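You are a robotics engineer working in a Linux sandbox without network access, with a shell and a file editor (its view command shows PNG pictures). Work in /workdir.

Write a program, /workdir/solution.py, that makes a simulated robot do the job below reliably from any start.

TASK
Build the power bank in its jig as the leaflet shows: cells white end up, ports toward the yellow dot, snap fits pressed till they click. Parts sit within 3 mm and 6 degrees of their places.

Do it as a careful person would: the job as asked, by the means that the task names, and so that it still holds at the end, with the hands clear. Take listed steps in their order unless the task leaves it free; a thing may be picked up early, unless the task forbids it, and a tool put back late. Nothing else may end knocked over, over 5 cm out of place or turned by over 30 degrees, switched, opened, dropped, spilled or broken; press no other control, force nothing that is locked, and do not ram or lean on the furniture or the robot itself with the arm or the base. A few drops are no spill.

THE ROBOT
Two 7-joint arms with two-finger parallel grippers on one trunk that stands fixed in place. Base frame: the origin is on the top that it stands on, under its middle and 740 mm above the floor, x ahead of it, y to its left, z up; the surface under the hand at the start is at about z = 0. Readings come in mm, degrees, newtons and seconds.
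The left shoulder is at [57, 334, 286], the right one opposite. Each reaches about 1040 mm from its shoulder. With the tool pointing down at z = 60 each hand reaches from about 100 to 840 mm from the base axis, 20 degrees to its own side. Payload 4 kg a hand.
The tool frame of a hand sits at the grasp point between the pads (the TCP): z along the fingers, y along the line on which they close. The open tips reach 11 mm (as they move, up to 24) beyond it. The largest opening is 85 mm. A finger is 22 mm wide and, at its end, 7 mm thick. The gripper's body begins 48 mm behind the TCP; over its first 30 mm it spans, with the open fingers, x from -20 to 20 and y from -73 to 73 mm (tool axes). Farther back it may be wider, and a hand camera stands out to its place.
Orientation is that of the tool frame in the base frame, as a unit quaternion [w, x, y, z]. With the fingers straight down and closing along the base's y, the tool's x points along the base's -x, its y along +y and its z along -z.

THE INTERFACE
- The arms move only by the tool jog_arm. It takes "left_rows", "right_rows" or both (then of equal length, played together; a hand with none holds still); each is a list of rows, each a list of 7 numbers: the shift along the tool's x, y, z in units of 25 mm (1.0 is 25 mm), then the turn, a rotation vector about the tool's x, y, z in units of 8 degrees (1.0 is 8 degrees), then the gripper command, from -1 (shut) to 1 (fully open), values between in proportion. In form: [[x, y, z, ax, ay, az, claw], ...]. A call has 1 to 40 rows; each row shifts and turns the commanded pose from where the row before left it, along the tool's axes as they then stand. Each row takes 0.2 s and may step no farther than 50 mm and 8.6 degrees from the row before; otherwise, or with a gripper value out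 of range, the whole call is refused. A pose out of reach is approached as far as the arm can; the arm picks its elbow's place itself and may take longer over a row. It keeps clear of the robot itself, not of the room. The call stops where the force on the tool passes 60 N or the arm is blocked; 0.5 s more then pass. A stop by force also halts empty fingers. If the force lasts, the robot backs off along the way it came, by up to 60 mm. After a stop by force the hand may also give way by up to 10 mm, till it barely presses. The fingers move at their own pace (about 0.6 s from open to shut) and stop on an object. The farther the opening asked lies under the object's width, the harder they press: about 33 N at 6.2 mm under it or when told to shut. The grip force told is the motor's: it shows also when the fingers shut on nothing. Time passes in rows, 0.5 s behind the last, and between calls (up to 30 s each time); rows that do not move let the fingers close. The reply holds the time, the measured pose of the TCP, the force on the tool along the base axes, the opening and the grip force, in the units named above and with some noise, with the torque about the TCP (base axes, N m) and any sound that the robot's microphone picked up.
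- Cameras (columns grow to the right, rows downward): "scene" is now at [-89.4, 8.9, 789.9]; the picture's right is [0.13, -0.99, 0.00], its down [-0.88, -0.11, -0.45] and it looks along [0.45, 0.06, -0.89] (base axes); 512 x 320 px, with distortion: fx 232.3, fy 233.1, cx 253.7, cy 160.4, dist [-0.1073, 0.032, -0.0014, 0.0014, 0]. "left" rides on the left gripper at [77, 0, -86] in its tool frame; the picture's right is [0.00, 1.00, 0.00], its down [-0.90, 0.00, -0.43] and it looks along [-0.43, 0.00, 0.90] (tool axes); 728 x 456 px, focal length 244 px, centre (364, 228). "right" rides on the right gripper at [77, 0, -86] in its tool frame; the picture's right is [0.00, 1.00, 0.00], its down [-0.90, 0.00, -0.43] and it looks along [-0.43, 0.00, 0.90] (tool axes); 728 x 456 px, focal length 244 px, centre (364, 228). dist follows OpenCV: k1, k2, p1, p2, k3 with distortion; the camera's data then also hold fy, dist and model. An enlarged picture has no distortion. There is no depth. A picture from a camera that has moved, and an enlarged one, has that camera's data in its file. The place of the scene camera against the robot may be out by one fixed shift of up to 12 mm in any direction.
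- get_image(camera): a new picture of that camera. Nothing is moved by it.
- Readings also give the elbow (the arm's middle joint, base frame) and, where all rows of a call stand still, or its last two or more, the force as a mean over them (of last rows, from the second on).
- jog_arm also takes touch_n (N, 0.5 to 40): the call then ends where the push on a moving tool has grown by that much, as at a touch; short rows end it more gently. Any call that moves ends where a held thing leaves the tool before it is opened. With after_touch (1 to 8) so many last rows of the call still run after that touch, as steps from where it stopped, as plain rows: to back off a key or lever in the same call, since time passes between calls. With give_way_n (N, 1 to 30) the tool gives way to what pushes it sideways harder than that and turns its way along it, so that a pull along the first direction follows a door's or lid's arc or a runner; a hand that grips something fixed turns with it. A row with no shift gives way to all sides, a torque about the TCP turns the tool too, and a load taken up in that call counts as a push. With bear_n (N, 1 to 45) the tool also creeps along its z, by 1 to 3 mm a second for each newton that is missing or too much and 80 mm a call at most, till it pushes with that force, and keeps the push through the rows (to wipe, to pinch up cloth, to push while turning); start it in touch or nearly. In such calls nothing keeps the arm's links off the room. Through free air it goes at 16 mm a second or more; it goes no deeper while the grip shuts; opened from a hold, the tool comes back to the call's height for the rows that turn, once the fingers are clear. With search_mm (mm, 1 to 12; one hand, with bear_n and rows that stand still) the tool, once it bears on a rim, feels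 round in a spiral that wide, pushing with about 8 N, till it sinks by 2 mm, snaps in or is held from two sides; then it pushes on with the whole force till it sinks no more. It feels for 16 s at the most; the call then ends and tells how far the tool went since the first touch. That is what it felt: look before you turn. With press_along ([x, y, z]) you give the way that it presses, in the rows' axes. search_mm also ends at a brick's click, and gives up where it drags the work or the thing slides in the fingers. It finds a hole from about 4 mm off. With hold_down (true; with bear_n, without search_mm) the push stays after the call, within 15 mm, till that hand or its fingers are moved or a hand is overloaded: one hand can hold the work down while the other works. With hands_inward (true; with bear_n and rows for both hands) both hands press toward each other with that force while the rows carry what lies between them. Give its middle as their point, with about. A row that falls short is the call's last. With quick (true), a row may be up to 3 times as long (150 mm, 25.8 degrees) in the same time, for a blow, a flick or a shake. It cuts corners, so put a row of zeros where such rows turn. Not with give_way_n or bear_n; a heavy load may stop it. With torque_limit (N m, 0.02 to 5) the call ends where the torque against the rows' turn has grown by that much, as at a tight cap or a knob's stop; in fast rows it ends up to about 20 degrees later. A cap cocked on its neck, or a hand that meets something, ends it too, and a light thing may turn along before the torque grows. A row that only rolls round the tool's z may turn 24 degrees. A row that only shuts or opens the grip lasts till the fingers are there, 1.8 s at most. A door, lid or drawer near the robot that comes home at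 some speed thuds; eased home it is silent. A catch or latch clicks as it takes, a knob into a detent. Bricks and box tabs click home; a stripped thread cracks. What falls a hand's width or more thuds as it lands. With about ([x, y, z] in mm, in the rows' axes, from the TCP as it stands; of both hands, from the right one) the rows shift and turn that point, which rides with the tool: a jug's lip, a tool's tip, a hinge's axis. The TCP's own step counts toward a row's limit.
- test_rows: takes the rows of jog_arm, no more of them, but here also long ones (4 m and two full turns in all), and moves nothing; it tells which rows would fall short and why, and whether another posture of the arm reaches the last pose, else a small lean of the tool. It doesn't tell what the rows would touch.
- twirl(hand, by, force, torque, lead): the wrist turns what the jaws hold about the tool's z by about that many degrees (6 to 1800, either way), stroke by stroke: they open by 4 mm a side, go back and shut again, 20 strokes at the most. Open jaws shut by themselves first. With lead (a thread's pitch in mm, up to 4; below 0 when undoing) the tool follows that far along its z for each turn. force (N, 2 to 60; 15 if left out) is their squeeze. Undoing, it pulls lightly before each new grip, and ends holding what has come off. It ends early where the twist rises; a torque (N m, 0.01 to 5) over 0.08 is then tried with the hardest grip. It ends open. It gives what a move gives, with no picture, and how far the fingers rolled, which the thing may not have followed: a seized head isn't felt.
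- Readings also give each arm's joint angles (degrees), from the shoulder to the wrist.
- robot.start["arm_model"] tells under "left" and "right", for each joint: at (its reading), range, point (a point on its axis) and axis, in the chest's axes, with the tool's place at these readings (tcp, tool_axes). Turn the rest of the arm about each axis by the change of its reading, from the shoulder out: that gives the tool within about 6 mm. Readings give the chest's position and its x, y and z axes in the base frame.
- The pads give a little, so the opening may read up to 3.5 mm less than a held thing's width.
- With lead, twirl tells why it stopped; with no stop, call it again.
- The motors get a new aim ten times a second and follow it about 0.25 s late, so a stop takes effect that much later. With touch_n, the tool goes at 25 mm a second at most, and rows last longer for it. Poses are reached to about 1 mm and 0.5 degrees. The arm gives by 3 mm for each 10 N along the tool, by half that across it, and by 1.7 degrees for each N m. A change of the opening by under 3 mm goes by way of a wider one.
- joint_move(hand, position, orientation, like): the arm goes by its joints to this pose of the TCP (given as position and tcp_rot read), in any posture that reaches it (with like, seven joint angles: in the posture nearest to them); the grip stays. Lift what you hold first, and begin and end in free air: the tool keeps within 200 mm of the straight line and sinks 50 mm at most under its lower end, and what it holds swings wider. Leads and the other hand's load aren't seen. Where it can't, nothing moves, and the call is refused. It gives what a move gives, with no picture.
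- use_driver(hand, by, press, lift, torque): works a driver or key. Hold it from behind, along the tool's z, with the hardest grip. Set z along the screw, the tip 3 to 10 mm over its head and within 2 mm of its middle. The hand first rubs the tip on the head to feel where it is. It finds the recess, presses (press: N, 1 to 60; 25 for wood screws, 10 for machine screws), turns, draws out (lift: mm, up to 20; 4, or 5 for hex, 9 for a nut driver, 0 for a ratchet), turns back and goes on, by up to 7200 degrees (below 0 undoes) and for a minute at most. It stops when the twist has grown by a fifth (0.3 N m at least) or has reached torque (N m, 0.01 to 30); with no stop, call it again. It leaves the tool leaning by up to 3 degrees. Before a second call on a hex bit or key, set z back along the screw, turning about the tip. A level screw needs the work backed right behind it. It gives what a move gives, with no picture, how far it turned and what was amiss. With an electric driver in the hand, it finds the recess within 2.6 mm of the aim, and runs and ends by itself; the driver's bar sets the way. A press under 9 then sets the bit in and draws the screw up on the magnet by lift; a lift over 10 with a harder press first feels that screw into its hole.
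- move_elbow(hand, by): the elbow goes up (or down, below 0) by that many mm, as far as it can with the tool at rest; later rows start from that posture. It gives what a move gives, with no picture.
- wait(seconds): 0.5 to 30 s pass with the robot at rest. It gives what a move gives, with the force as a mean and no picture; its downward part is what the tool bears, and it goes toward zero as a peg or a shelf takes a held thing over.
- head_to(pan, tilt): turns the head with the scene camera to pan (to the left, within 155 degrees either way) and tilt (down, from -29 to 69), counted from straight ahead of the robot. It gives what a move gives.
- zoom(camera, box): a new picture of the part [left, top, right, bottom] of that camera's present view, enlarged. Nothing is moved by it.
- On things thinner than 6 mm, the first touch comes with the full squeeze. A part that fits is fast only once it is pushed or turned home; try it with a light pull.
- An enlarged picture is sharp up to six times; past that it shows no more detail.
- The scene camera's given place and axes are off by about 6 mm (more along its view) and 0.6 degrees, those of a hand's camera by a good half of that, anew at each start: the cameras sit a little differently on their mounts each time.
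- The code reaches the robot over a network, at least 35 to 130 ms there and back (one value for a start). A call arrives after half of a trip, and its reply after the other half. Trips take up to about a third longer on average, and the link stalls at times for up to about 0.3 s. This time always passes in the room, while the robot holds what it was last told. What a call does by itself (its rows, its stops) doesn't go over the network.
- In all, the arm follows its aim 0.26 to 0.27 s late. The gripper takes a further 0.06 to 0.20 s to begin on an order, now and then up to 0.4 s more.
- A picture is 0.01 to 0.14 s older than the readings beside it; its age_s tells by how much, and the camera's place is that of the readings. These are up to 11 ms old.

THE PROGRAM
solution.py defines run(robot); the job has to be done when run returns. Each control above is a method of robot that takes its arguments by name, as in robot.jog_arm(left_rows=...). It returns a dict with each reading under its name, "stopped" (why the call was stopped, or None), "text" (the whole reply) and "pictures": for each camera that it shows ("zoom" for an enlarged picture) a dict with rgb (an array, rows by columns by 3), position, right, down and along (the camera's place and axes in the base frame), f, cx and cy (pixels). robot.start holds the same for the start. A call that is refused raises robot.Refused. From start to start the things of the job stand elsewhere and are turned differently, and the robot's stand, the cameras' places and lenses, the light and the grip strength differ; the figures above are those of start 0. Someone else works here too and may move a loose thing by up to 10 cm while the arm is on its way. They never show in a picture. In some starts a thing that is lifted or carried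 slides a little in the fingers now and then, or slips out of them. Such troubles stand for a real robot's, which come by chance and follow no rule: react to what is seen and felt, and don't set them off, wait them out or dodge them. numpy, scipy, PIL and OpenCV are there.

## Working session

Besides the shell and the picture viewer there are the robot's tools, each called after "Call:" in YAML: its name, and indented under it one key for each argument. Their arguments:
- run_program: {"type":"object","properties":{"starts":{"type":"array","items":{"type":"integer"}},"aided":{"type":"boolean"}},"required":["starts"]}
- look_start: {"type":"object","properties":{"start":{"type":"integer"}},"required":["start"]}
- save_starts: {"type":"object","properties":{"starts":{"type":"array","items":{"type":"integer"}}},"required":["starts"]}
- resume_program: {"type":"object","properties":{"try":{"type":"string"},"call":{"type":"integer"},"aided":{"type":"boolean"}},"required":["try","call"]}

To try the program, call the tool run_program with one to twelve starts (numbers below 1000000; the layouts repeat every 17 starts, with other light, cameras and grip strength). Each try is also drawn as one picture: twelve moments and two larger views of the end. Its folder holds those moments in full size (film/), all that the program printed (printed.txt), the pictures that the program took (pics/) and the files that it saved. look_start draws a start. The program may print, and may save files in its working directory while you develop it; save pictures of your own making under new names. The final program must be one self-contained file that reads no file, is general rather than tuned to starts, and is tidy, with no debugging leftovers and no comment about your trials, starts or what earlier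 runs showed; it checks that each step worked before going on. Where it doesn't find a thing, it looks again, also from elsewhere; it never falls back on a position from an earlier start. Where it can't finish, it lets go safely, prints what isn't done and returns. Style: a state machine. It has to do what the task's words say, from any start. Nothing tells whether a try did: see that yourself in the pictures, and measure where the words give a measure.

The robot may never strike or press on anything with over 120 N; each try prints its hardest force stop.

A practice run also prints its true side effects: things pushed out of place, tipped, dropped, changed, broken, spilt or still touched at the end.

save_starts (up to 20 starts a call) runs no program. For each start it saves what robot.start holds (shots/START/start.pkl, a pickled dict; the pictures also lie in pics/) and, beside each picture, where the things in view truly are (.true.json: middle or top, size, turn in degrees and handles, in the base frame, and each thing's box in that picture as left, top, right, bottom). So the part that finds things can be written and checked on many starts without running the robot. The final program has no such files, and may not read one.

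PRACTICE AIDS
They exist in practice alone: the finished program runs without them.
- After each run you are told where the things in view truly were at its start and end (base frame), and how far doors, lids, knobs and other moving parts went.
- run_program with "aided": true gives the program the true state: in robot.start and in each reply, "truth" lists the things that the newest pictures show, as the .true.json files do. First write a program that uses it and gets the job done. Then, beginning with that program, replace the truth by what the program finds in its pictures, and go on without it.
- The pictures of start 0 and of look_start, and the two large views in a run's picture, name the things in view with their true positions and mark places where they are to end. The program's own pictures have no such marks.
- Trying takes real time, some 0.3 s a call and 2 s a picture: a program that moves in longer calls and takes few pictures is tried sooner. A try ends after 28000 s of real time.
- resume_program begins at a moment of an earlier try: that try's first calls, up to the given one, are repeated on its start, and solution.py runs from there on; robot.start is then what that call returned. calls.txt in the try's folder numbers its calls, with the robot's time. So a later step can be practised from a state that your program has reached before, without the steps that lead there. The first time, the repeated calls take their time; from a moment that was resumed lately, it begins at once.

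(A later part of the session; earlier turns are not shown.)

```bash
cd /workdir && cat src/c_models.py src/d_fit.py
```

```text
# ------------------------------------------------------------------ shapes

class Prism:
    """An upright prism with rounded corners; a hole is only its rims."""

    def __init__(self, length, width, z0, z1, x=0.0, y=0.0, r=0.0, hole=False, rims=(0, 1)):
        self.z, self.hole, self.rims = (z0, z1), hole, rims
        self.middle, self.half = np.array([x, y]), np.array([length, width]) / 2
        points, normals = [], []
        core = self.half - r
        signs = np.array([(1, 1), (-1, 1), (-1, -1), (1, -1)])
        spacing = 2.5 if length > 40 else 1.2
        for k in range(4):
            for angle in (np.arange(r * 1.3 // 1) + 0.5) / max(r * 1.3 // 1, 1) if r > 1.6 else ():
                normal = np.array([np.cos((k + angle) * np.pi / 2), np.sin((k + angle) * np.pi / 2)])
                points.append(signs[k] * core + r * normal)
                normals.append(normal)
            a, b = signs[k] * core, signs[(k + 1) % 4] * core
            normal = (signs[k] + signs[(k + 1) % 4]) / 2
            count = int(np.linalg.norm(b - a) / spacing)
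            for t in (np.arange(count) + 0.5) / max(count, 1):
                points.append(a + t * (b - a) + r * normal)
                normals.append(normal)
        self.outline = np.reshape(points, (-1, 2)) + self.middle
        self.normals = np.reshape(normals, (-1, 2))
        angles = np.arange(16) * np.pi / 8 if r > 1.6 else np.arange(4) * np.pi / 2
        sides = np.c_[np.cos(angles), np.sin(angles)]
        self.core, self.r = signs * core + self.middle, r
        self.planes = np.r_[np.c_[sides, 0 * angles], [[0, 0, 1], [0, 0, -1]]]
        self.offsets = np.r_[(sides @ self.core.T).max(1) + r, z1, -z0]
        ring = (self.core[:, None] + r * sides).reshape(-1, 2)
        ring = cv2.convexHull(ring.astype(np.float32))[:, 0] if r > 1.6 else signs * self.half + self.middle
        self.corners = np.array([(*p, z) for z in self.z for p in ring])

    def edges(self, eye):
        """Points and directions of the edges that face the eye."""
        facing = ((eye[:2] - self.outline) * self.normals).sum(1) > 0
        along = np.c_[-self.normals[:, 1], self.normals[:, 0], np.zeros(len(facing))]
        points, directions = [np.zeros((0, 3))], [np.zeros((0, 3))]
        for rim in self.rims:
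            seen = (eye[2] > self.z[1] if rim else eye[2] < self.z[0]) | (facing & (not self.hole))
            points.append(np.c_[self.outline, np.full(len(seen), self.z[rim])][seen])
            directions.append(along[seen])
        heights = np.arange(self.z[0] + 1.5, self.z[1] - 1, 1.5)
        if not self.hole and len(heights):
            for corner in self._tangent_corners(eye):
                points.append(np.c_[np.tile(corner, (len(heights), 1)), heights])
                directions.append(np.tile([0.0, 0, 1], (len(heights), 1)))
        return np.concatenate(points), np.concatenate(directions)

    def _tangent_corners(self, eye):
        away = self.core - eye[:2]
        distance = np.linalg.norm(away, axis=1)
        if np.all(abs(eye[:2] - self.middle) < self.half + 1):
            return []
        base = heading(self.middle - eye[:2])
        found = []
        for side in (1, -1):
            angles = side * wrap(heading(away.T) - base) + np.degrees(np.arcsin(np.minimum(self.r / distance, 1)))
            k = angles.argmax()
            normal = np.radians(base + side * (angles[k] + 90))
            found.append(self.core[k] + self.r * np.array([np.cos(normal), np.sin(normal)]))
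        return found

    def hides(self, points, eye, margin):
        """Which points lie behind the prism, grown by margin, as seen from the eye."""
        start = points @ self.planes.T - self.offsets - margin
        slope = (eye - points) @ self.planes.T
        t = -start / np.where(abs(slope) < 1e-9, 1e-9, slope)
        enter = np.where(slope < -1e-9, t, 0).max(1)
        leave = np.where(slope < -1e-9, 1, t).min(1)
        return np.maximum(enter, 0) < leave


def disc(diameter, z0, z1, x=0.0, y=0.0, **options):
    return Prism(diameter, diameter, z0, z1, x, y, diameter / 2, **options)


@dataclass(eq=False)
class Kind:
    """A kind of thing.  Its origin is the middle of its underside, x points to the ports."""
    name: str
    size: tuple
    colours: tuple
    prisms: list
    seat: float = 0.0          # height of its underside over the jig's plate when built in
    places: tuple = (0.0,)     # where along the jig it belongs
    symmetry: int = 180        # the turn after which it looks the same; 0 if it is round
    spots: tuple = ()          # (x, y, z, colours): what tells it from a like thing
    solids: list = field(init=False)

    def __post_init__(self):
        self.solids = [p for p in self.prisms if not p.hole]
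        self.corners = np.concatenate([p.corners for p in self.solids])
        self.middle = np.array([0, 0, self.size[2] / 2])


PITCH = 20.5
POCKETS = tuple(PITCH * (k - 2.5) for k in range(6))
PORTS, SWITCH, LAMP = (42.0, 20.0), -8.0, -40.0
PLATE_TOP = 12.0
PALE, DARK = ("white", "steel"), ("black", "steel", "mat", "shadow", "green", "slate")

JIG = Kind("jig", (182, 68, 17), ("slate", "steel", "white"), [
    Prism(182, 68, 0, PLATE_TOP, r=3),
    disc(10, PLATE_TOP, PLATE_TOP, 60, 27, hole=True),
    *[disc(6, PLATE_TOP, 12.6, x, y, hole=True) for x in (-84, 84) for y in (-26, 26)],
    *[Prism(10, 40, PLATE_TOP, 17, x, r=1) for x in (-70.5, 70.5)],
    *[Prism(20, 5.5, PLATE_TOP, 16, x, y, r=1) for x in (-55.5, 55.5) for y in (-17.2, 17.2)],
], symmetry=360, spots=((60, 27, PLATE_TOP, ("yellow",)),))

BOTTOM_CAP = Kind("bottom cap", (130, 28, 14), PALE, [
    Prism(130, 28, 0, 5, r=3), Prism(125, 23, 5, 9, r=1), *[disc(5.4, 9, 13, x) for x in (-41, 41)],
], spots=tuple((x, 0, 9, ("white",)) for x in (-20, -8, 8, 20)))

BLACK_HOLDER = Kind("black cell holder", (125, 23, 25), ("black",), [
    Prism(125, 22.7, 0, 25, r=2), *[disc(20, 25, 25, x, hole=True, rims=(1,)) for x in POCKETS],
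], seat=9)

CELL = Kind("cell", (18.2, 18.2, 66), ("purple",), [
    disc(18.3, 0, 65), disc(13.4, 65, 65, hole=True, rims=(1,)), disc(7.6, 65, 66, rims=(1,)),
], seat=14, places=POCKETS, symmetry=0, spots=((5.3, 0, 65, PALE), (-5.3, 0, 65, PALE),
                                               (0, 5.3, 65, PALE), (0, -5.3, 65, PALE)))

RED_HOLDER = Kind("red cell holder", (125, 23.3, 18.5), ("red",), [
    Prism(125, 23.3, 0, 14, r=0.5), *[disc(3.4, 14, 17.5, x) for x in (-56, 56)],
    *[disc(20, 0, 0, x, hole=True, rims=(0,)) for x in POCKETS],
], seat=70)

BOARD = Kind("charge board", (122, 21, 13), ("green",), [
    Prism(122, 21, 0, 1.6), *[Prism(14, 6.5, 1.6, 13, x) for x in PORTS],
    Prism(8, 8, 1.6, 5.6, SWITCH), Prism(8, 8, 1.6, 5.6, -22, r=1), disc(7.8, 1.6, 5.6, LAMP),
    *[disc(4.2, 0, 1.6, x, hole=True) for x in (-56, 56)],
], seat=84, symmetry=360, spots=((LAMP, 0, 5, ("yellow",)),))

REFLECTOR = Kind("torch reflector", (14.7, 14.7, 11), PALE + ("black",), [
    disc(14.7, 0, 11), disc(11, 11, 11, hole=True, rims=(1,)), disc(8.4, 0, 0, hole=True, rims=(0,)),
], seat=85.6, places=(LAMP,), symmetry=0)

SLEEVE = Kind("sleeve", (130, 28, 92), ("teal",), [
    Prism(130, 28, 0, 92, r=3), Prism(126, 24, 0, 92, r=1, hole=True),
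], seat=5)

TOP_CAP = Kind("top cap", (130, 28, 10), PALE, [
    Prism(130, 27.8, 3, 10, r=3), Prism(125, 23, 0, 3, r=1),
    *[Prism(13, 5, 3, 10, x, hole=True) for x in PORTS],
    disc(12.6, 10, 10, SWITCH, hole=True, rims=(1,)), disc(16.6, 10, 10, LAMP, hole=True, rims=(1,)),
], seat=94, symmetry=360, spots=((20, 0, 10, DARK), (LAMP, 5, 10, DARK), (LAMP, -5, 10, DARK),
                                 (-20, 0, 10, ("white",)), (42, 5.5, 10, ("white",))))

LENS = Kind("torch lens", (15.8, 15.8, 9), ("yellow",), [disc(15.8, 0, 9)],
            seat=99, places=(LAMP,), symmetry=0)

BUTTON = Kind("button", (11.9, 11.9, 9), ("orange",), [disc(11.9, 0, 9)],
              seat=99, places=(SWITCH,), symmetry=0)

STOPPER = Kind("dust stopper", (16, 9.2, 14), ("black",), [
    Prism(16, 9.2, 5.5, 14, r=1), Prism(12.2, 4.4, 0, 5.5, r=0.5),
], seat=98.5, places=PORTS)

LEAFLET_STEPS = (BOTTOM_CAP, BLACK_HOLDER, CELL, RED_HOLDER, BOARD, REFLECTOR, SLEEVE, TOP_CAP,
                 LENS, BUTTON, STOPPER)


def finger_reach(opening):
    """How far the finger tips stand out past the TCP."""
    return float(np.interp(opening, [0, 9, 17, 25, 35, 42, 64, 85],
                           [23.8, 24.4, 24.4, 24.0, 23.3, 22.1, 17.9, 10.8]))


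def hand_boxes(opening):
    """The hand in its tool frame, as rows of x0, x1, y0, y1, z0, z1."""
    tip, y = finger_reach(opening), opening / 2
    finger = [(-11, 11, y, y + 7, tip - 38, tip), (-11, 11, y, y + 14, tip - 42, tip - 6.5),
              (-16, 16, y, y + 20, tip - 46, tip - 35), (-18, 18, y, y + 33, -60, tip - 40),
              (-20, 20, min(y, 12), min(y + 45, 73), -60, tip - 58)]
    body = [(-20, 20, -73, 73, -100, -48), (-40, 40, -42, 42, -330, -98), (-57, -20, -16, 16, -125, -83),
            (60, 101, -15, 15, -130, -82), (30, 82, -48, 48, -180, -134)]
    return np.array(finger + [(a, b, -d, -c, e, f) for a, b, c, d, e, f in finger] + body, float)


def hand_prisms(opening):
    """What of the hand its own camera sees."""
    return [Prism(b - a, d - c, e, f, (a + b) / 2, (c + d) / 2)
            for a, b, c, d, e, f in hand_boxes(opening)[:11]]


# ------------------------------------------------------------------ fitting shapes to edges

def visible_edges(kind, T, view, cover=()):
    """The edges of a thing at pose T that a view shows; cover lists (prisms, pose) in the way."""
    eye = apply(inv(T), view.eye)
    points, directions = map(np.concatenate, zip(*[p.edges(eye) for p in kind.prisms]))
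    seen = view.inside(view.project(apply(T, points)), 4)
    for solid in kind.solids:
        seen &= ~solid.hides(points, eye, -0.35)
    for prisms, place, margin in [(view.hand, view.tool, 0.7), *[(p, at, 0.3) for p, at in cover]]:
        back = inv(place)
        local, local_eye = apply(back @ T, points), apply(back, view.eye)
        for solid in prisms:
            seen &= ~solid.hides(local, local_eye, margin)
    return points[seen], directions[seen]


def edge_pixels(points, directions, T, view):
    """Pixel places of edge points, the edges' normals in the picture, and mm per pixel."""
    world = apply(T, points)
    pixels = view.project(world)
    along = view.project(apply(T, points + 0.1 * directions)) - pixels
    along /= np.linalg.norm(along, axis=1, keepdims=True) + 1e-9
    return pixels, np.c_[-along[:, 1], along[:, 0]], view.pixel_size(world)


def find_edges(view, pixels, normals, scale, reach):
    """The way along each normal to the likeliest edge (pixels), and that edge's strength."""
    span = max(reach / np.median(scale), 1.0)
    steps = np.arange(-int(4 * span) - 3, int(4 * span) + 4) * 0.5
    line = pixels[:, None] + steps[:, None] * normals[:, None]
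    aside = np.c_[normals[:, 1], -normals[:, 0]][:, None] * 1.5
    tone = view.tone(0.8)
    profile = (sample(tone, line - aside) + sample(tone, line) + sample(tone, line + aside)) / 3
    slope = np.linalg.norm(profile[:, 2:] - profile[:, :-2], axis=2)
    left, here, right = slope[:, :-2], slope[:, 1:-1], slope[:, 2:]
    steps = steps[2:-2]
    merit = np.sqrt(here) * (here >= left) * (here > right) * np.exp(-0.5 * (steps / span) ** 2)
    best = np.arange(len(pixels)), merit.argmax(1)
    curve = np.minimum(left[best] - 2 * here[best] + right[best], -1e-6)
    offset = steps[best[1]] + np.clip(0.25 * (left[best] - right[best]) / curve, -0.25, 0.25)
    return offset, here[best] * (merit[best] > 0)


def edge_weights(strength):
    return np.clip(strength / 0.3 - 0.15, 0, 1)


@dataclass
class Fit:
    pose: np.ndarray
    support: float      # share of the expected edges that were found in their places
    count: int          # number of edge points in view


def fit_edges(kind, T, views, freedom, frame=None, cover=(), reaches=(2.0, 1.4, 1.0, 0.7, 0.5, 0.4)):
    """Refines the pose T.  freedom holds how far it may shift and turn about each axis of frame."""
    if frame is None:
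        frame = pose(apply(T, kind.middle), turn("z", heading(T[:3, 0]))[:3, :3])
    freedom = np.asarray(freedom, float)
    free = np.flatnonzero(freedom)
    local, step = inv(frame) @ T, np.zeros(6)
    support, count = 0.0, 0
    for reach in reaches:
        now = frame @ twist(step) @ local
        nudged = [frame @ twist(step + 0.05 * np.eye(6)[k]) @ local for k in free]
        rows, misses, weights, slack = [], [], [], []
        for view in views:
            points, directions = visible_edges(kind, now, view, cover)
            if len(points) < 4:
                continue
            pixels, normals, scale = edge_pixels(points, directions, now, view)
            offset, strength = find_edges(view, pixels, normals, scale, reach)
            rows.append(np.stack([((view.project(apply(N, points)) - pixels) * normals).sum(1) * scale / 0.05
                                  for N in nudged], 1))
            misses.append(offset * scale)
            weights.append(edge_weights(strength))
            slack.append(np.maximum(0.45, 0.8 * scale))
        if not rows:
            return Fit(T, 0.0, 0)
        J, miss, weight, slack = map(np.concatenate, (rows, misses, weights, slack))
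        prior = 0.5 / freedom[free] ** 2
        change = np.zeros(len(free))
        for _ in range(5):
            w = weight / (1 + ((miss - J @ change) / np.maximum(0.5 * reach, 0.5 * slack)) ** 2) ** 2
            change = np.linalg.solve(J.T @ (J * w[:, None]) + np.diag(prior), J.T @ (w * miss) - prior * step[free])
        step[free] += change
        support = float(np.mean(np.minimum(2 * weight, 1) * (abs(miss - J @ change) < slack)))
        count = len(miss)
    return Fit(frame @ twist(step) @ local, support, count)


def scan_edges(kind, poses, view, blur, cover=()):
    """How well the picture's edges bear out each of many poses near the first."""
    points, directions = visible_edges(kind, poses[0], view, cover)
    if len(points) < 4:
        return np.zeros(len(poses))
    _, normals, scale = edge_pixels(points, directions, poses[0], view)
    sigma = max(round(blur / np.median(scale), 1), 0.8)
    tone = view.tone(sigma)
    pixels = view.project(np.einsum("kij,nj->kni", poses[:, :3, :3], points) + poses[:, None, :3, 3])
    step = sample(tone, pixels + sigma * normals) - sample(tone, pixels - sigma * normals)
    return np.tanh(np.linalg.norm(step, axis=2) / 1.2).mean(1)


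def calibrate(views, jig, cover=()):
    """Finds the jig's pose and each camera's error on its mount from views of the jig by hand."""
    sides = list(views)
    unknown = np.zeros(3 + 6 * len(sides))
    seen = []
    for side in sides:
        for view in views[side]:
            seen.append((sides.index(side), view, fit_jig(view, jig, cover)))
    seen = [(k, view, fit.pose) for k, view, fit in seen if fit.support > 0.4]
    marks = np.array([(x, y, PLATE_TOP) for x in (-80, 0, 80) for y in (-28, 28)], float)
    targets = [view.project(apply(T, marks)) for _, view, T in seen]

    def misses(values):
        T = jig @ flat(values[0], values[1], 0, values[2])
        out = [values[3:] * np.tile([0.01] * 3 + [0.1] * 3, len(sides))]
        for (k, view, _), target in zip(seen, targets):
            view.remount(values[3 + 6 * k:9 + 6 * k])
            world = apply(T, marks)
            out.append(((view.project(world) - target) * view.pixel_size(world)[:, None]).ravel())
        return np.concatenate(out)

    result = least_squares(misses, unknown, loss="soft_l1", f_scale=0.3)
    values = result.x
    misses(values)
    errors = {side: values[3 + 6 * k:9 + 6 * k] for k, side in enumerate(sides)}
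    used = min(sum(k == i for k, _, _ in seen) for i in range(len(sides)))
    return jig @ flat(values[0], values[1], 0, values[2]), errors, used, float(np.sqrt(np.mean(result.fun ** 2)))


def fit_jig(view, jig, cover=()):
    """The jig's pose as one view of an uncalibrated camera shows it."""
    for xy, z, yaw, blur in ((around(18, 2), [0], [0], 1.8), (around(3, 1), around(8, 4), around(2, 1), 0.8)):
        poses = spread(jig, list(product(xy, xy, z, [0], [0], yaw)), jig)
        jig = poses[scan_edges(JIG, poses, view, blur, cover).argmax()]
    return fit_edges(JIG, jig, [view], (9, 9, 9, 1, 1, 3), cover=cover)
```

```bash
cd /workdir && cat src/e_find.py src/g_arm.py dev/collect.py dev/dv.py dev/build.sh dev/tr.py
```

```text
# ------------------------------------------------------------------ finding things by outline

def outline(kind, T, view):
    """The convex outline of a thing in a picture."""
    return cv2.convexHull(view.project(apply(T, kind.corners)).astype(np.float32))[:, 0]


def paint(image, polygon, value):
    cv2.fillConvexPoly(image, np.round((polygon - 0.5) * 8).astype(np.int32), value, shift=3)
    return image


def resting(kind, tilt):
    """The pose of a thing turned by tilt, with its middle over the origin, on the table."""
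    T = tilt @ shift(*-kind.middle)
    return shift(z=-apply(T, kind.corners)[:, 2].min()) @ T


def match_outline(kind, rests, view, own, other, near, radius):
    """The pose near a pixel whose outline best covers the pixels own; other ones may hide it."""
    size = float(view.pixel_size(view.on_level(near, kind.size[2] / 2)))
    zoom = min(1.0, size / (1.8 if kind.size[0] > 40 else 0.7))
    reach = radius + 0.65 * np.linalg.norm(kind.size) / size + 8 / zoom
    corner = np.floor(near - reach)
    side = int(2 * reach * zoom) + 2
    warp = np.float32([[zoom, 0, (0.5 - corner[0]) * zoom - 0.5], [0, zoom, (0.5 - corner[1]) * zoom - 0.5]])
    own = cv2.warpAffine(own.astype(np.float32), warp, (side, side))
    other = cv2.warpAffine(other.astype(np.float32), warp, (side, side), borderValue=1)
    inner = own - np.clip(1 - own - other, 0, 1)
    rim = int(np.clip(3 * zoom / size, 2, 4))

    def best_of(rest, yaws, pixel, radius):
        height = apply(rest, kind.middle)[2]
        x, y, _ = view.on_level(pixel, height)
        found = []
        for yaw in yaws:
            polygon = (outline(kind, flat(x, y, 0, yaw) @ rest, view) - pixel) * zoom
            anchor = np.ceil(-polygon.min(0)) + rim + 1
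            shape = (polygon.max(0) + anchor + rim + 2).astype(int)
            if shape.max() > 2 * side:
                continue
            body = paint(np.zeros(shape[::-1], np.float32), polygon + anchor + 0.5, 1)
            ring = cv2.dilate(body, np.ones((2 * rim + 1,) * 2)) - body
            at = tuple(anchor.astype(int))
            score = (cv2.filter2D(inner, -1, body / body.sum(), anchor=at, borderType=cv2.BORDER_CONSTANT)
                     - cv2.filter2D(own, -1, 0.8 * ring / ring.sum(), anchor=at, borderType=cv2.BORDER_CONSTANT))
            middle = (pixel - corner) * zoom
            low = np.maximum(middle - radius * zoom - 1, 0).astype(int)
            window = score[low[1]:int(middle[1] + radius * zoom) + 2, low[0]:int(middle[0] + radius * zoom) + 2]
            if window.size:
                _, value, _, place = cv2.minMaxLoc(window)
                found.append((value, yaw, (low + place + 0.5) / zoom + corner))
        return max(found, key=lambda f: f[0], default=(-1, 0, pixel))

    results = []
    for rest in rests:
        round_on_top = not kind.symmetry and abs(rest[2, 2]) > 0.9
        step = 7.5 if np.linalg.norm(kind.size) > 40 else 20
        _, yaw, pixel = best_of(rest, [0] if round_on_top else np.arange(0, 180, step), near, radius)
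        score, yaw, pixel = best_of(rest, [0] if round_on_top else yaw + step * np.linspace(-0.8, 0.8, 9),
                                    pixel, 8 / size)
        x, y, _ = view.on_level(pixel, apply(rest, kind.middle)[2])
        results.append((score, flat(x, y, 0, yaw) @ rest))
    return results


def blobs(mask, view, least_area):
    """Middles and radii (pixels) of the patches of a mask, largest first."""
    count, _, stats, _ = cv2.connectedComponentsWithStats(mask.astype(np.uint8))
    found = []
    for left, top, width, height, area in sorted(stats[1:count].tolist(), key=lambda s: -s[4]):
        middle = np.array([left + width / 2, top + height / 2])
        if area * view.pixel_size(view.on_level(middle, 10)) ** 2 > least_area:
            found.append((middle, max(width, height) / 2))
    return found


def spot_share(kind, T, view):
    """The share of a thing's telltale spots that have their colours."""
    if not kind.spots:
        return 1.0
    around = np.array([(0, 0, 0), (1, 1, 0), (1, -1, 0), (-1, 1, 0), (-1, -1, 0)]) * 1.0
    shares = []
    for *point, colours in kind.spots:
        pixels = view.project(apply(T, point + around))
        if view.inside(pixels).all():
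            u, v = pixels.astype(int).T
            shares.append(np.isin(view.labels[v, u], [LABEL[c] for c in colours]).mean())
    return float(np.mean(shares)) if shares else 0.0


def find_jig(view):
    """The jig's rough pose in a view, with a score, or None."""
    own = view.mask(*JIG.colours) & ~view.hand_mask
    other = ~view.mask("mat", "shadow") | view.hand_mask
    best = None
    for middle, radius in blobs(view.mask("slate") & ~view.hand_mask, view, 1500)[:5]:
        if np.linalg.norm(view.on_level(middle, 0)[:2]) > 900:
            continue
        (score, T), = match_outline(JIG, [np.eye(4)], view, own, other, middle, radius)
        for T in (T, T @ turn("z", 180)):
            dot = view.project(apply(T, [60, 27, PLATE_TOP]))
            span = int(5 / view.pixel_size(T[:3, 3])) + 1
            u, v = dot.astype(int)
            if view.inside(dot, span) and view.mask("yellow")[v - span:v + span, u - span:u + span].mean() > 0.1:
                if score > 0.55 and (best is None or score > best[0]):
                    best = score, T
    return best


# ------------------------------------------------------------------ the arms

class Trouble(Exception):
    """A step did not go as planned."""


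class Arm:
    """One arm.  aim is the pose it has been told to hold, now the pose it reads."""

    INNER_REACH, OUTER_REACH, WRIST_LENGTH = 262.0, 722.0, 309.0
    TWIST_RANGE = (12.0, 325.0)

    def __init__(self, robot, side, readings):
        self.robot, self.side, self.readings = robot, side, readings
        self.sign = 1 if side == "left" else -1
        chest = np.array(readings["chest position"])
        self.shoulder = np.array([*robot.start["arm_model"][side]["point"][0][:2], 0]) + chest
        self.aim = self.now
        self.adrift = True
        self.opening = min(85.0, self.width)
        self.mount_error = np.zeros(6)
        self.mat_hue = None
        self.sounds = []

    def reading(self, name):
        return np.array(self.readings[f"{self.side}_{name}"], float)

    @property
    def now(self):
        w, x, y, z = self.reading("tcp_rot")
        return pose(self.reading("position"), Rotation.from_quat([x, y, z, w]).as_matrix())

    @property
    def width(self):
        return float(self.reading("gripper_width"))

    def call(self, control, **arguments):
        try:
            reply = getattr(self.robot, control)(**arguments)
        except self.robot.Refused as refusal:
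            raise Trouble(f"{control} was refused: {refusal}") from None
        if "left_position" in reply:
            self.readings.update(reply)
        self.sounds += [line for line in reply["text"].splitlines() if "click" in line or "thud" in line]
        return reply

    # Where the arm can go

    def twist_of(self, T):
        """How far the wrist is wound up at a pose, from one end of its last joint."""
        yaw = self.sign * (tool_yaw(T) - heading(T[:2, 3] - self.shoulder[:2]))
        return (yaw + 10) % 360 - 10

    def present_twist(self):
        guess = 165 - self.reading("joint angles")[6]
        return guess + wrap(self.twist_of(self.aim) - guess)

    def stretch(self, T):
        return np.linalg.norm(apply(T, [0, 0, -self.WRIST_LENGTH]) - self.shoulder)

    def reaches(self, T):
        return (self.INNER_REACH <= self.stretch(T) <= self.OUTER_REACH
                and self.TWIST_RANGE[0] <= self.twist_of(T) <= self.TWIST_RANGE[1])

    def course(self, start, goal, start_twist=None):
        """Poses along the line from start to goal, turning the way that the wrist allows."""
        ends = (start, goal)
        twists = (self.twist_of(start) if start_twist is None else start_twist, self.twist_of(goal))
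        leans = [inv(tool_down(*T[:3, 3], tool_yaw(T))) @ T for T in ends]
        count = int(max(gap(start, goal)[0] / 30, abs(twists[1] - twists[0]) / 7, gap(*leans)[1] / 7)) + 1
        poses = []
        for t in np.arange(1, count) / count:
            p = start[:3, 3] + t * (goal[:3, 3] - start[:3, 3])
            out = p[:2] - self.shoulder[:2]
            least = min(self.INNER_REACH + 20, *(np.linalg.norm(T[:2, 3] - self.shoulder[:2]) for T in ends))
            p[:2] = self.shoulder[:2] + out * max(1, least / np.linalg.norm(out))
            yaw = heading(out) + self.sign * (twists[0] + t * (twists[1] - twists[0]))
            poses.append(tool_down(*p, yaw) @ blend(*leans, t))
        return poses + [goal]

    def rows(self, poses, stride=45.0, start=None, swing=8.3):
        rows, last = [], self.aim if start is None else start
        for goal in poses:
            distance, angle = gap(last, goal)
            count = int(max(distance / stride, angle / swing)) + 1
            for T in [blend(last, goal, (k + 1) / count) for k in range(count)]:
                step = inv(last) @ T
                rows.append([*(step[:3, 3] / 25).tolist(), *(rotvec(step) / 8).tolist(), self.claw])
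                last = T
        return rows

    def can_follow(self, poses):
        """Asks the robot whether it reaches all of these poses in turn."""
        kept = poses[:-1][::len(poses) // 30 + 1] + poses[-1:]
        rows = self.rows(kept, stride=400, swing=60)
        return "every row is in reach" in self.call("test_rows", **{f"{self.side}_rows": rows[:40]})["text"]

    # Moving

    @property
    def claw(self):
        return float(np.clip(self.opening / 42.5 - 1, -1, 1))

    def jog(self, rows, **options):
        return self.call("jog_arm", **{f"{self.side}_rows": rows}, **options)

    def follow(self, poses, stride=45.0):
        """Goes through poses in free air."""
        rows = self.rows(poses, stride)
        for k in range(0, len(rows), 40):
            stopped = self.jog(rows[k:k + 40])["stopped"]
            if stopped:
                self.lose_aim()
                raise Trouble(stopped)
        self.aim = poses[-1]
        distance, angle = gap(self.aim, self.now)
        if distance > 7 or angle > 2.5:
            self.lose_aim()
            raise Trouble(f"the {self.side} arm fell short by {distance:.0f} mm and {angle:.0f} degrees")

    def lose_aim(self):
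        self.aim, self.adrift = self.now, True

    def place_at(self, T):
        """A short move to a pose given outright, which also clears any drift of the aim."""
        x, y, z, w = Rotation.from_matrix(T[:3, :3]).as_quat()
        reply = self.call("joint_move", hand=self.side, position=T[:3, 3].tolist(), orientation=[w, x, y, z],
                          like=self.reading("joint angles").tolist())
        self.aim, self.adrift = T, False
        if reply["stopped"]:
            self.lose_aim()
            raise Trouble(reply["stopped"])

    def feel(self, goal, force, stride=5.0):
        """Goes straight toward goal till the push has grown by force.  Tells whether it has."""
        start = self.aim
        stopped = self.jog(self.rows([goal], stride)[:40], touch_n=force)["stopped"]
        if not stopped:
            self.aim = goal
        elif "as much as was asked" in stopped:
            way = goal[:3, 3] - start[:3, 3]
            self.aim = blend(start, goal, (self.now[:3, 3] - start[:3, 3]) @ way / (way @ way))
        else:
            self.lose_aim()
            raise Trouble(stopped)
        return bool(stopped)

    def set_fingers(self, opening):
        self.opening = opening
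        self.jog([[0] * 6 + [self.claw]] * 2)

    def rest(self, seconds=0.5):
        self.call("wait", seconds=seconds)

    # Looking

    def look(self, points=None, margin=10.0, box=None):
        """An enlarged picture that holds these points with a margin, or else that box."""
        self.rest()
        if box is None:
            local = apply(inv(self.now @ CAMERA_MOUNT @ twist(self.mount_error)), points)
            depth = np.maximum(local[:, 2:], 30)
            pixels = local[:, :2] / depth * CAMERA_F + np.divide(CAMERA_SIZE, 2)
            pad = margin / depth * CAMERA_F
            low, high = (pixels - pad).min(0), (pixels + pad).max(0)
            half = np.clip(max((high - low) / CAMERA_SIZE), 1 / 6, 1) * np.divide(CAMERA_SIZE, 2)
            middle = np.clip((low + high) / 2, half, CAMERA_SIZE - half)
            box = [*(middle - half), *(middle + half)]
        picture = self.call("zoom", camera=self.side, box=[float(v) for v in box])["pictures"]["zoom"]
        return self.view_of(picture)

    def view_of(self, picture):
        return View(picture, self.reading("position"), self.width, self.mount_error, self.mat_hue)


import pickle
def run(robot):
    R=dict(robot.start);A={s:Arm(robot,s,R) for s in('left','right')};D=[];TR={}
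    def note(t):
        for x in t or []: TR[(x['name'],tuple(x['centre']))]=x
    note(robot.start['truth'])
    for a in A.values():
        def mk(a):
            oc=a.call;ov=a.view_of
            def call(c,**k):
                r=oc(c,**k);note(r.get('truth'));return r
            def view_of(p):
                D.append(dict(side=a.side,pic=p,tcp=a.reading('position'),w=a.width,tag=TAG[0]));return ov(p)
            a.call=call;a.view_of=view_of
        mk(a)
    TAG=['start']
    def fly(a,T): a.follow(a.course(a.aim,T,a.present_twist()))
    f=[find_jig(a.view_of(robot.start['pictures'][s])) for s,a in A.items()]
    f=[x for x in f if x];J=max(f,key=lambda x:x[0])[1] if f else flat(280,30,0,90)
    jx,jy=J[:2,3]
    def park(a): fly(a,tool_down(350,jy+a.sign*437,364,90*a.sign))
    for a in A.values(): a.follow([shift(z=364-a.aim[2,3])@a.aim]);park(a)
    for s,a in A.items():
        TAG[0]='survey';a.look(box=[154,0,574,263]);fly(a,tool_down(330,jy+a.sign*137,364,90*a.sign));a.look(box=[154,0,574,263])
        TAG[0]='jig'
        for yaw,h in ((90,240),(180,135),(90,135),(0,135)):
            T=tool_down(jx,jy,h,yaw*a.sign)
            fly(a,T);a.look(apply(J,JIG.corners),14)
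        park(a)
    last=None
    for t in sorted([t for t in TR.values() if 'leaf' not in t['name']],key=lambda t:t['centre'][1]):
        P=np.array(t['centre']);L,W,H=t['size'];opts=[]
        for a in A.values():
            for yaw in ([t['yaw'],t['yaw']+180] if L>50 else range(0,360,45)):
                T=tool_down(P[0],P[1],max(130,H+110),yaw)
                if a.reaches(T) and apply(T,[100,0,0])[0]<jx+240: opts.append((a.stretch(T)+abs(a.twist_of(T)-120)*.5-(60 if a is last else 0),a.side,yaw,T))
        for _,s,yaw,T in sorted(opts,key=lambda o:o[0]):
            a=A[s]
            if last not in(None,a): last.follow([shift(z=60)@last.aim]);park(last);last=None
            T[2,3]=max(T[2,3],130);up=T.copy();up[2,3]=max(T[2,3],a.aim[2,3] if last else 0)
            path=a.course(a.aim,up,a.present_twist())+[T]
            if not a.can_follow(path): continue
            last=a
            try: a.follow(path)
            except Trouble as e: print(e,t['name']);continue
            TAG[0]=t;M=flat(*P,t['yaw']);a.look(apply(M,np.array(list(product((-.5,.5),repeat=3)))*[L,W,H]),18);break
        else: print('no view of',t)
    pickle.dump((D,list(TR.values())),open('data.pkl','wb'));print(len(TR),len(D))
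import sys,glob,pickle,os
sys.path.insert(0,'/workdir/dev')
exec(compile(''.join(open(f).read() for f in sorted(glob.glob('/workdir/src/[a-y]_*.py'))),'/workdir/all.py','exec'))
open('/workdir/all.py','w').write(''.join(open(f).read() for f in sorted(glob.glob('/workdir/src/[a-y]_*.py'))))
np.set_printoptions(precision=2,suppress=True,linewidth=170)
PAL=np.array([(110,150,110),(70,100,70),(255,255,255),(0,0,0),(70,90,200),(170,170,170),(160,0,220),(230,0,0),(0,200,200),(0,100,0),(255,255,0),(255,140,0),(140,90,40)],np.uint8)
def grid(ims,c,fn='/tmp/m.png',sc=1):
    ims=[np.ascontiguousarray(i) for i in ims]
    h=max(i.shape[0] for i in ims);w=max(i.shape[1] for i in ims)
    ims=[cv2.copyMakeBorder(i,0,h-i.shape[0],0,w-i.shape[1],0) for i in ims]
    while len(ims)%c: ims.append(ims[0]*0)
    o=np.vstack([np.hstack(ims[i:i+c]) for i in range(0,len(ims),c)])[...,::-1]
    cv2.imwrite(fn,cv2.resize(o,None,fx=sc,fy=sc,interpolation=cv2.INTER_AREA) if sc!=1 else o)

def draw(im,kind,T,v,col=(255,0,0),cover=()):
    P,D=visible_edges(kind,T,v,cover)
    for u,w in v.project(apply(T,P)): cv2.circle(im,(int((u-.5)*8),int((w-.5)*8)),6,col,-1,cv2.LINE_AA,3)
    return im
def img(v,g=.75): return ((v.rgb/255)**g*255).astype(np.uint8).copy()
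#!/bin/bash
cd /workdir; cat src/[a-y]_*.py "$@" > solution.py; python3 -m py_compile solution.py
import json
def truth(s):
    T={}
    for c in ('scene','left','right'):
        for t in json.load(open(f'/workdir/shots/{s}/pics/000_{c}.true.json'))['things']: T[(t['name'],tuple(t['centre']))]=t
    return list(T.values())
```

View /workdir/start0/pics/000_right.png

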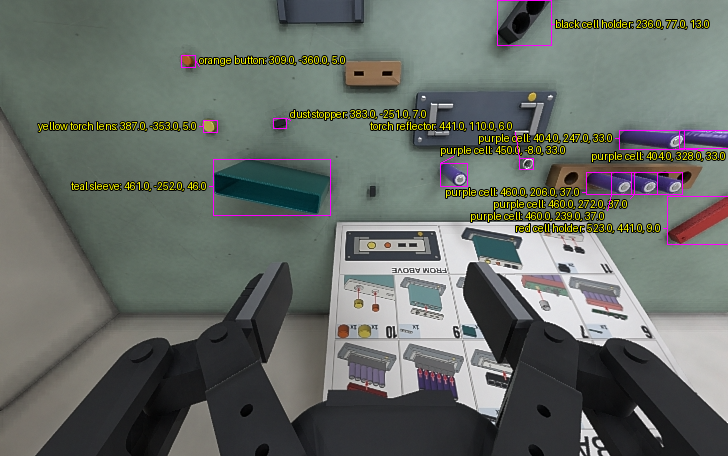

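```bash
cd /workdir && ls runs/005_start0/pics runs/004_start0/pics runs/003_start0/pics | head -80; python3 - <<'E'
import pickle
D,T=pickle.load(open('runs/012_start17/data.pkl','rb'))
for t in T: print(t)
E
```

```text
runs/003_start0/pics:
000_left.json
000_left.png
000_right.json
000_right.png
000_scene.json
000_scene.png
001_zoom.json
001_zoom.png
002_zoom.json
002_zoom.png
005_scene.json
005_scene.png
006_zoom.json
006_zoom.png

runs/004_start0/pics:
000_left.json
000_left.png
000_right.json
000_right.png
000_scene.json
000_scene.png
003_right.json
003_right.png
007_scene.json
007_scene.png
008_zoom.json
008_zoom.png
009_zoom.json
009_zoom.png
010_zoom.json
010_zoom.png
011_zoom.json
011_zoom.png

runs/005_start0/pics:
000_left.json
000_left.png
000_right.json
000_right.png
000_scene.json
000_scene.png
003_zoom.json
003_zoom.png
006_zoom.json
006_zoom.png
008_zoom.json
008_zoom.png
010_zoom.json
010_zoom.png
013_zoom.json
013_zoom.png
015_zoom.json
015_zoom.png
019_zoom.json
019_zoom.png
021_zoom.json
021_zoom.png
025_zoom.json
025_zoom.png
028_zoom.json
028_zoom.png
031_zoom.json
031_zoom.png
034_zoom.json
034_zoom.png
036_zoom.json
036_zoom.png
038_zoom.json
038_zoom.png
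041_zoom.json
041_zoom.png
043_zoom.json
043_zoom.png
046_zoom.json
046_zoom.png
048_zoom.json
048_zoom.png
051_zoom.json
{'name': 'purple cell', 'centre': [404.0, 247.0, 33.0], 'size': [18.0, 18.0, 66.0], 'yaw': -111.0, 'tilt': 0, 'foot_top_z': [0.0, 66.0]}
{'name': 'purple cell', 'centre': [404.0, 328.0, 33.0], 'size': [18.0, 18.0, 66.0], 'yaw': -48.0, 'tilt': 0, 'foot_top_z': [0.0, 66.0]}
{'name': 'purple cell', 'centre': [460.0, 272.0, 37.0], 'size': [18.0, 18.0, 66.0], 'yaw': 16.0, 'tilt': 0, 'foot_top_z': [4.0, 70.0]}
{'name': 'purple cell', 'centre': [460.0, 239.0, 37.0], 'size': [18.0, 18.0, 66.0], 'yaw': 69.0, 'tilt': 0, 'foot_top_z': [4.0, 70.0]}
{'name': 'purple cell', 'centre': [460.0, 206.0, 37.0], 'size': [18.0, 18.0, 66.0], 'yaw': 122.0, 'tilt': 0, 'foot_top_z': [4.0, 70.0]}
{'name': 'purple cell', 'centre': [450.0, -8.0, 33.0], 'size': [18.0, 18.0, 66.0], 'yaw': -141.0, 'tilt': 0, 'foot_top_z': [0.0, 66.0]}
{'name': 'red cell holder', 'centre': [523.0, 441.0, 9.0], 'size': [125.0, 23.0, 18.0], 'yaw': -44.0, 'tilt': 0, 'foot_top_z': [0.0, 19.0]}
{'name': 'white bottom cap', 'centre': [138.0, 230.0, 7.0], 'size': [130.0, 28.0, 14.0], 'yaw': -8.0, 'tilt': 0, 'foot_top_z': [0.0, 14.0]}
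{'name': 'black cell holder', 'centre': [236.0, 77.0, 13.0], 'size': [125.0, 23.0, 25.0], 'yaw': 146.0, 'tilt': 0, 'foot_top_z': [0.0, 25.0]}
{'name': 'charge board', 'centre': [175.0, -253.0, 7.0], 'size': [122.0, 21.0, 13.0], 'yaw': -16.0, 'tilt': 0, 'foot_top_z': [0.0, 13.0]}
{'name': 'torch reflector', 'centre': [441.0, 110.0, 6.0], 'size': [15.0, 15.0, 11.0], 'yaw': 176.0, 'tilt': 0, 'foot_top_z': [0.0, 11.0]}
{'name': 'teal sleeve', 'centre': [461.0, -252.0, 46.0], 'size': [130.0, 28.0, 92.0], 'yaw': -103.0, 'tilt': 0, 'foot_top_z': [0.0, 92.0]}
{'name': 'white top cap', 'centre': [184.0, -63.0, 5.0], 'size': [130.0, 28.0, 10.0], 'yaw': -120.0, 'tilt': 0, 'foot_top_z': [0.0, 10.0]}
{'name': 'orange button', 'centre': [309.0, -360.0, 5.0], 'size': [12.0, 12.0, 9.0], 'yaw': 168.0, 'tilt': 0, 'foot_top_z': [0.0, 9.0]}
{'name': 'yellow torch lens', 'centre': [387.0, -353.0, 5.0], 'size': [16.0, 16.0, 9.0], 'yaw': 113.0, 'tilt': 0, 'foot_top_z': [0.0, 9.0]}
{'name': 'dust stopper', 'centre': [383.0, -251.0, 7.0], 'size': [16.0, 9.0, 14.0], 'yaw': -73.0, 'tilt': 0, 'foot_top_z': [0.0, 14.0]}
```

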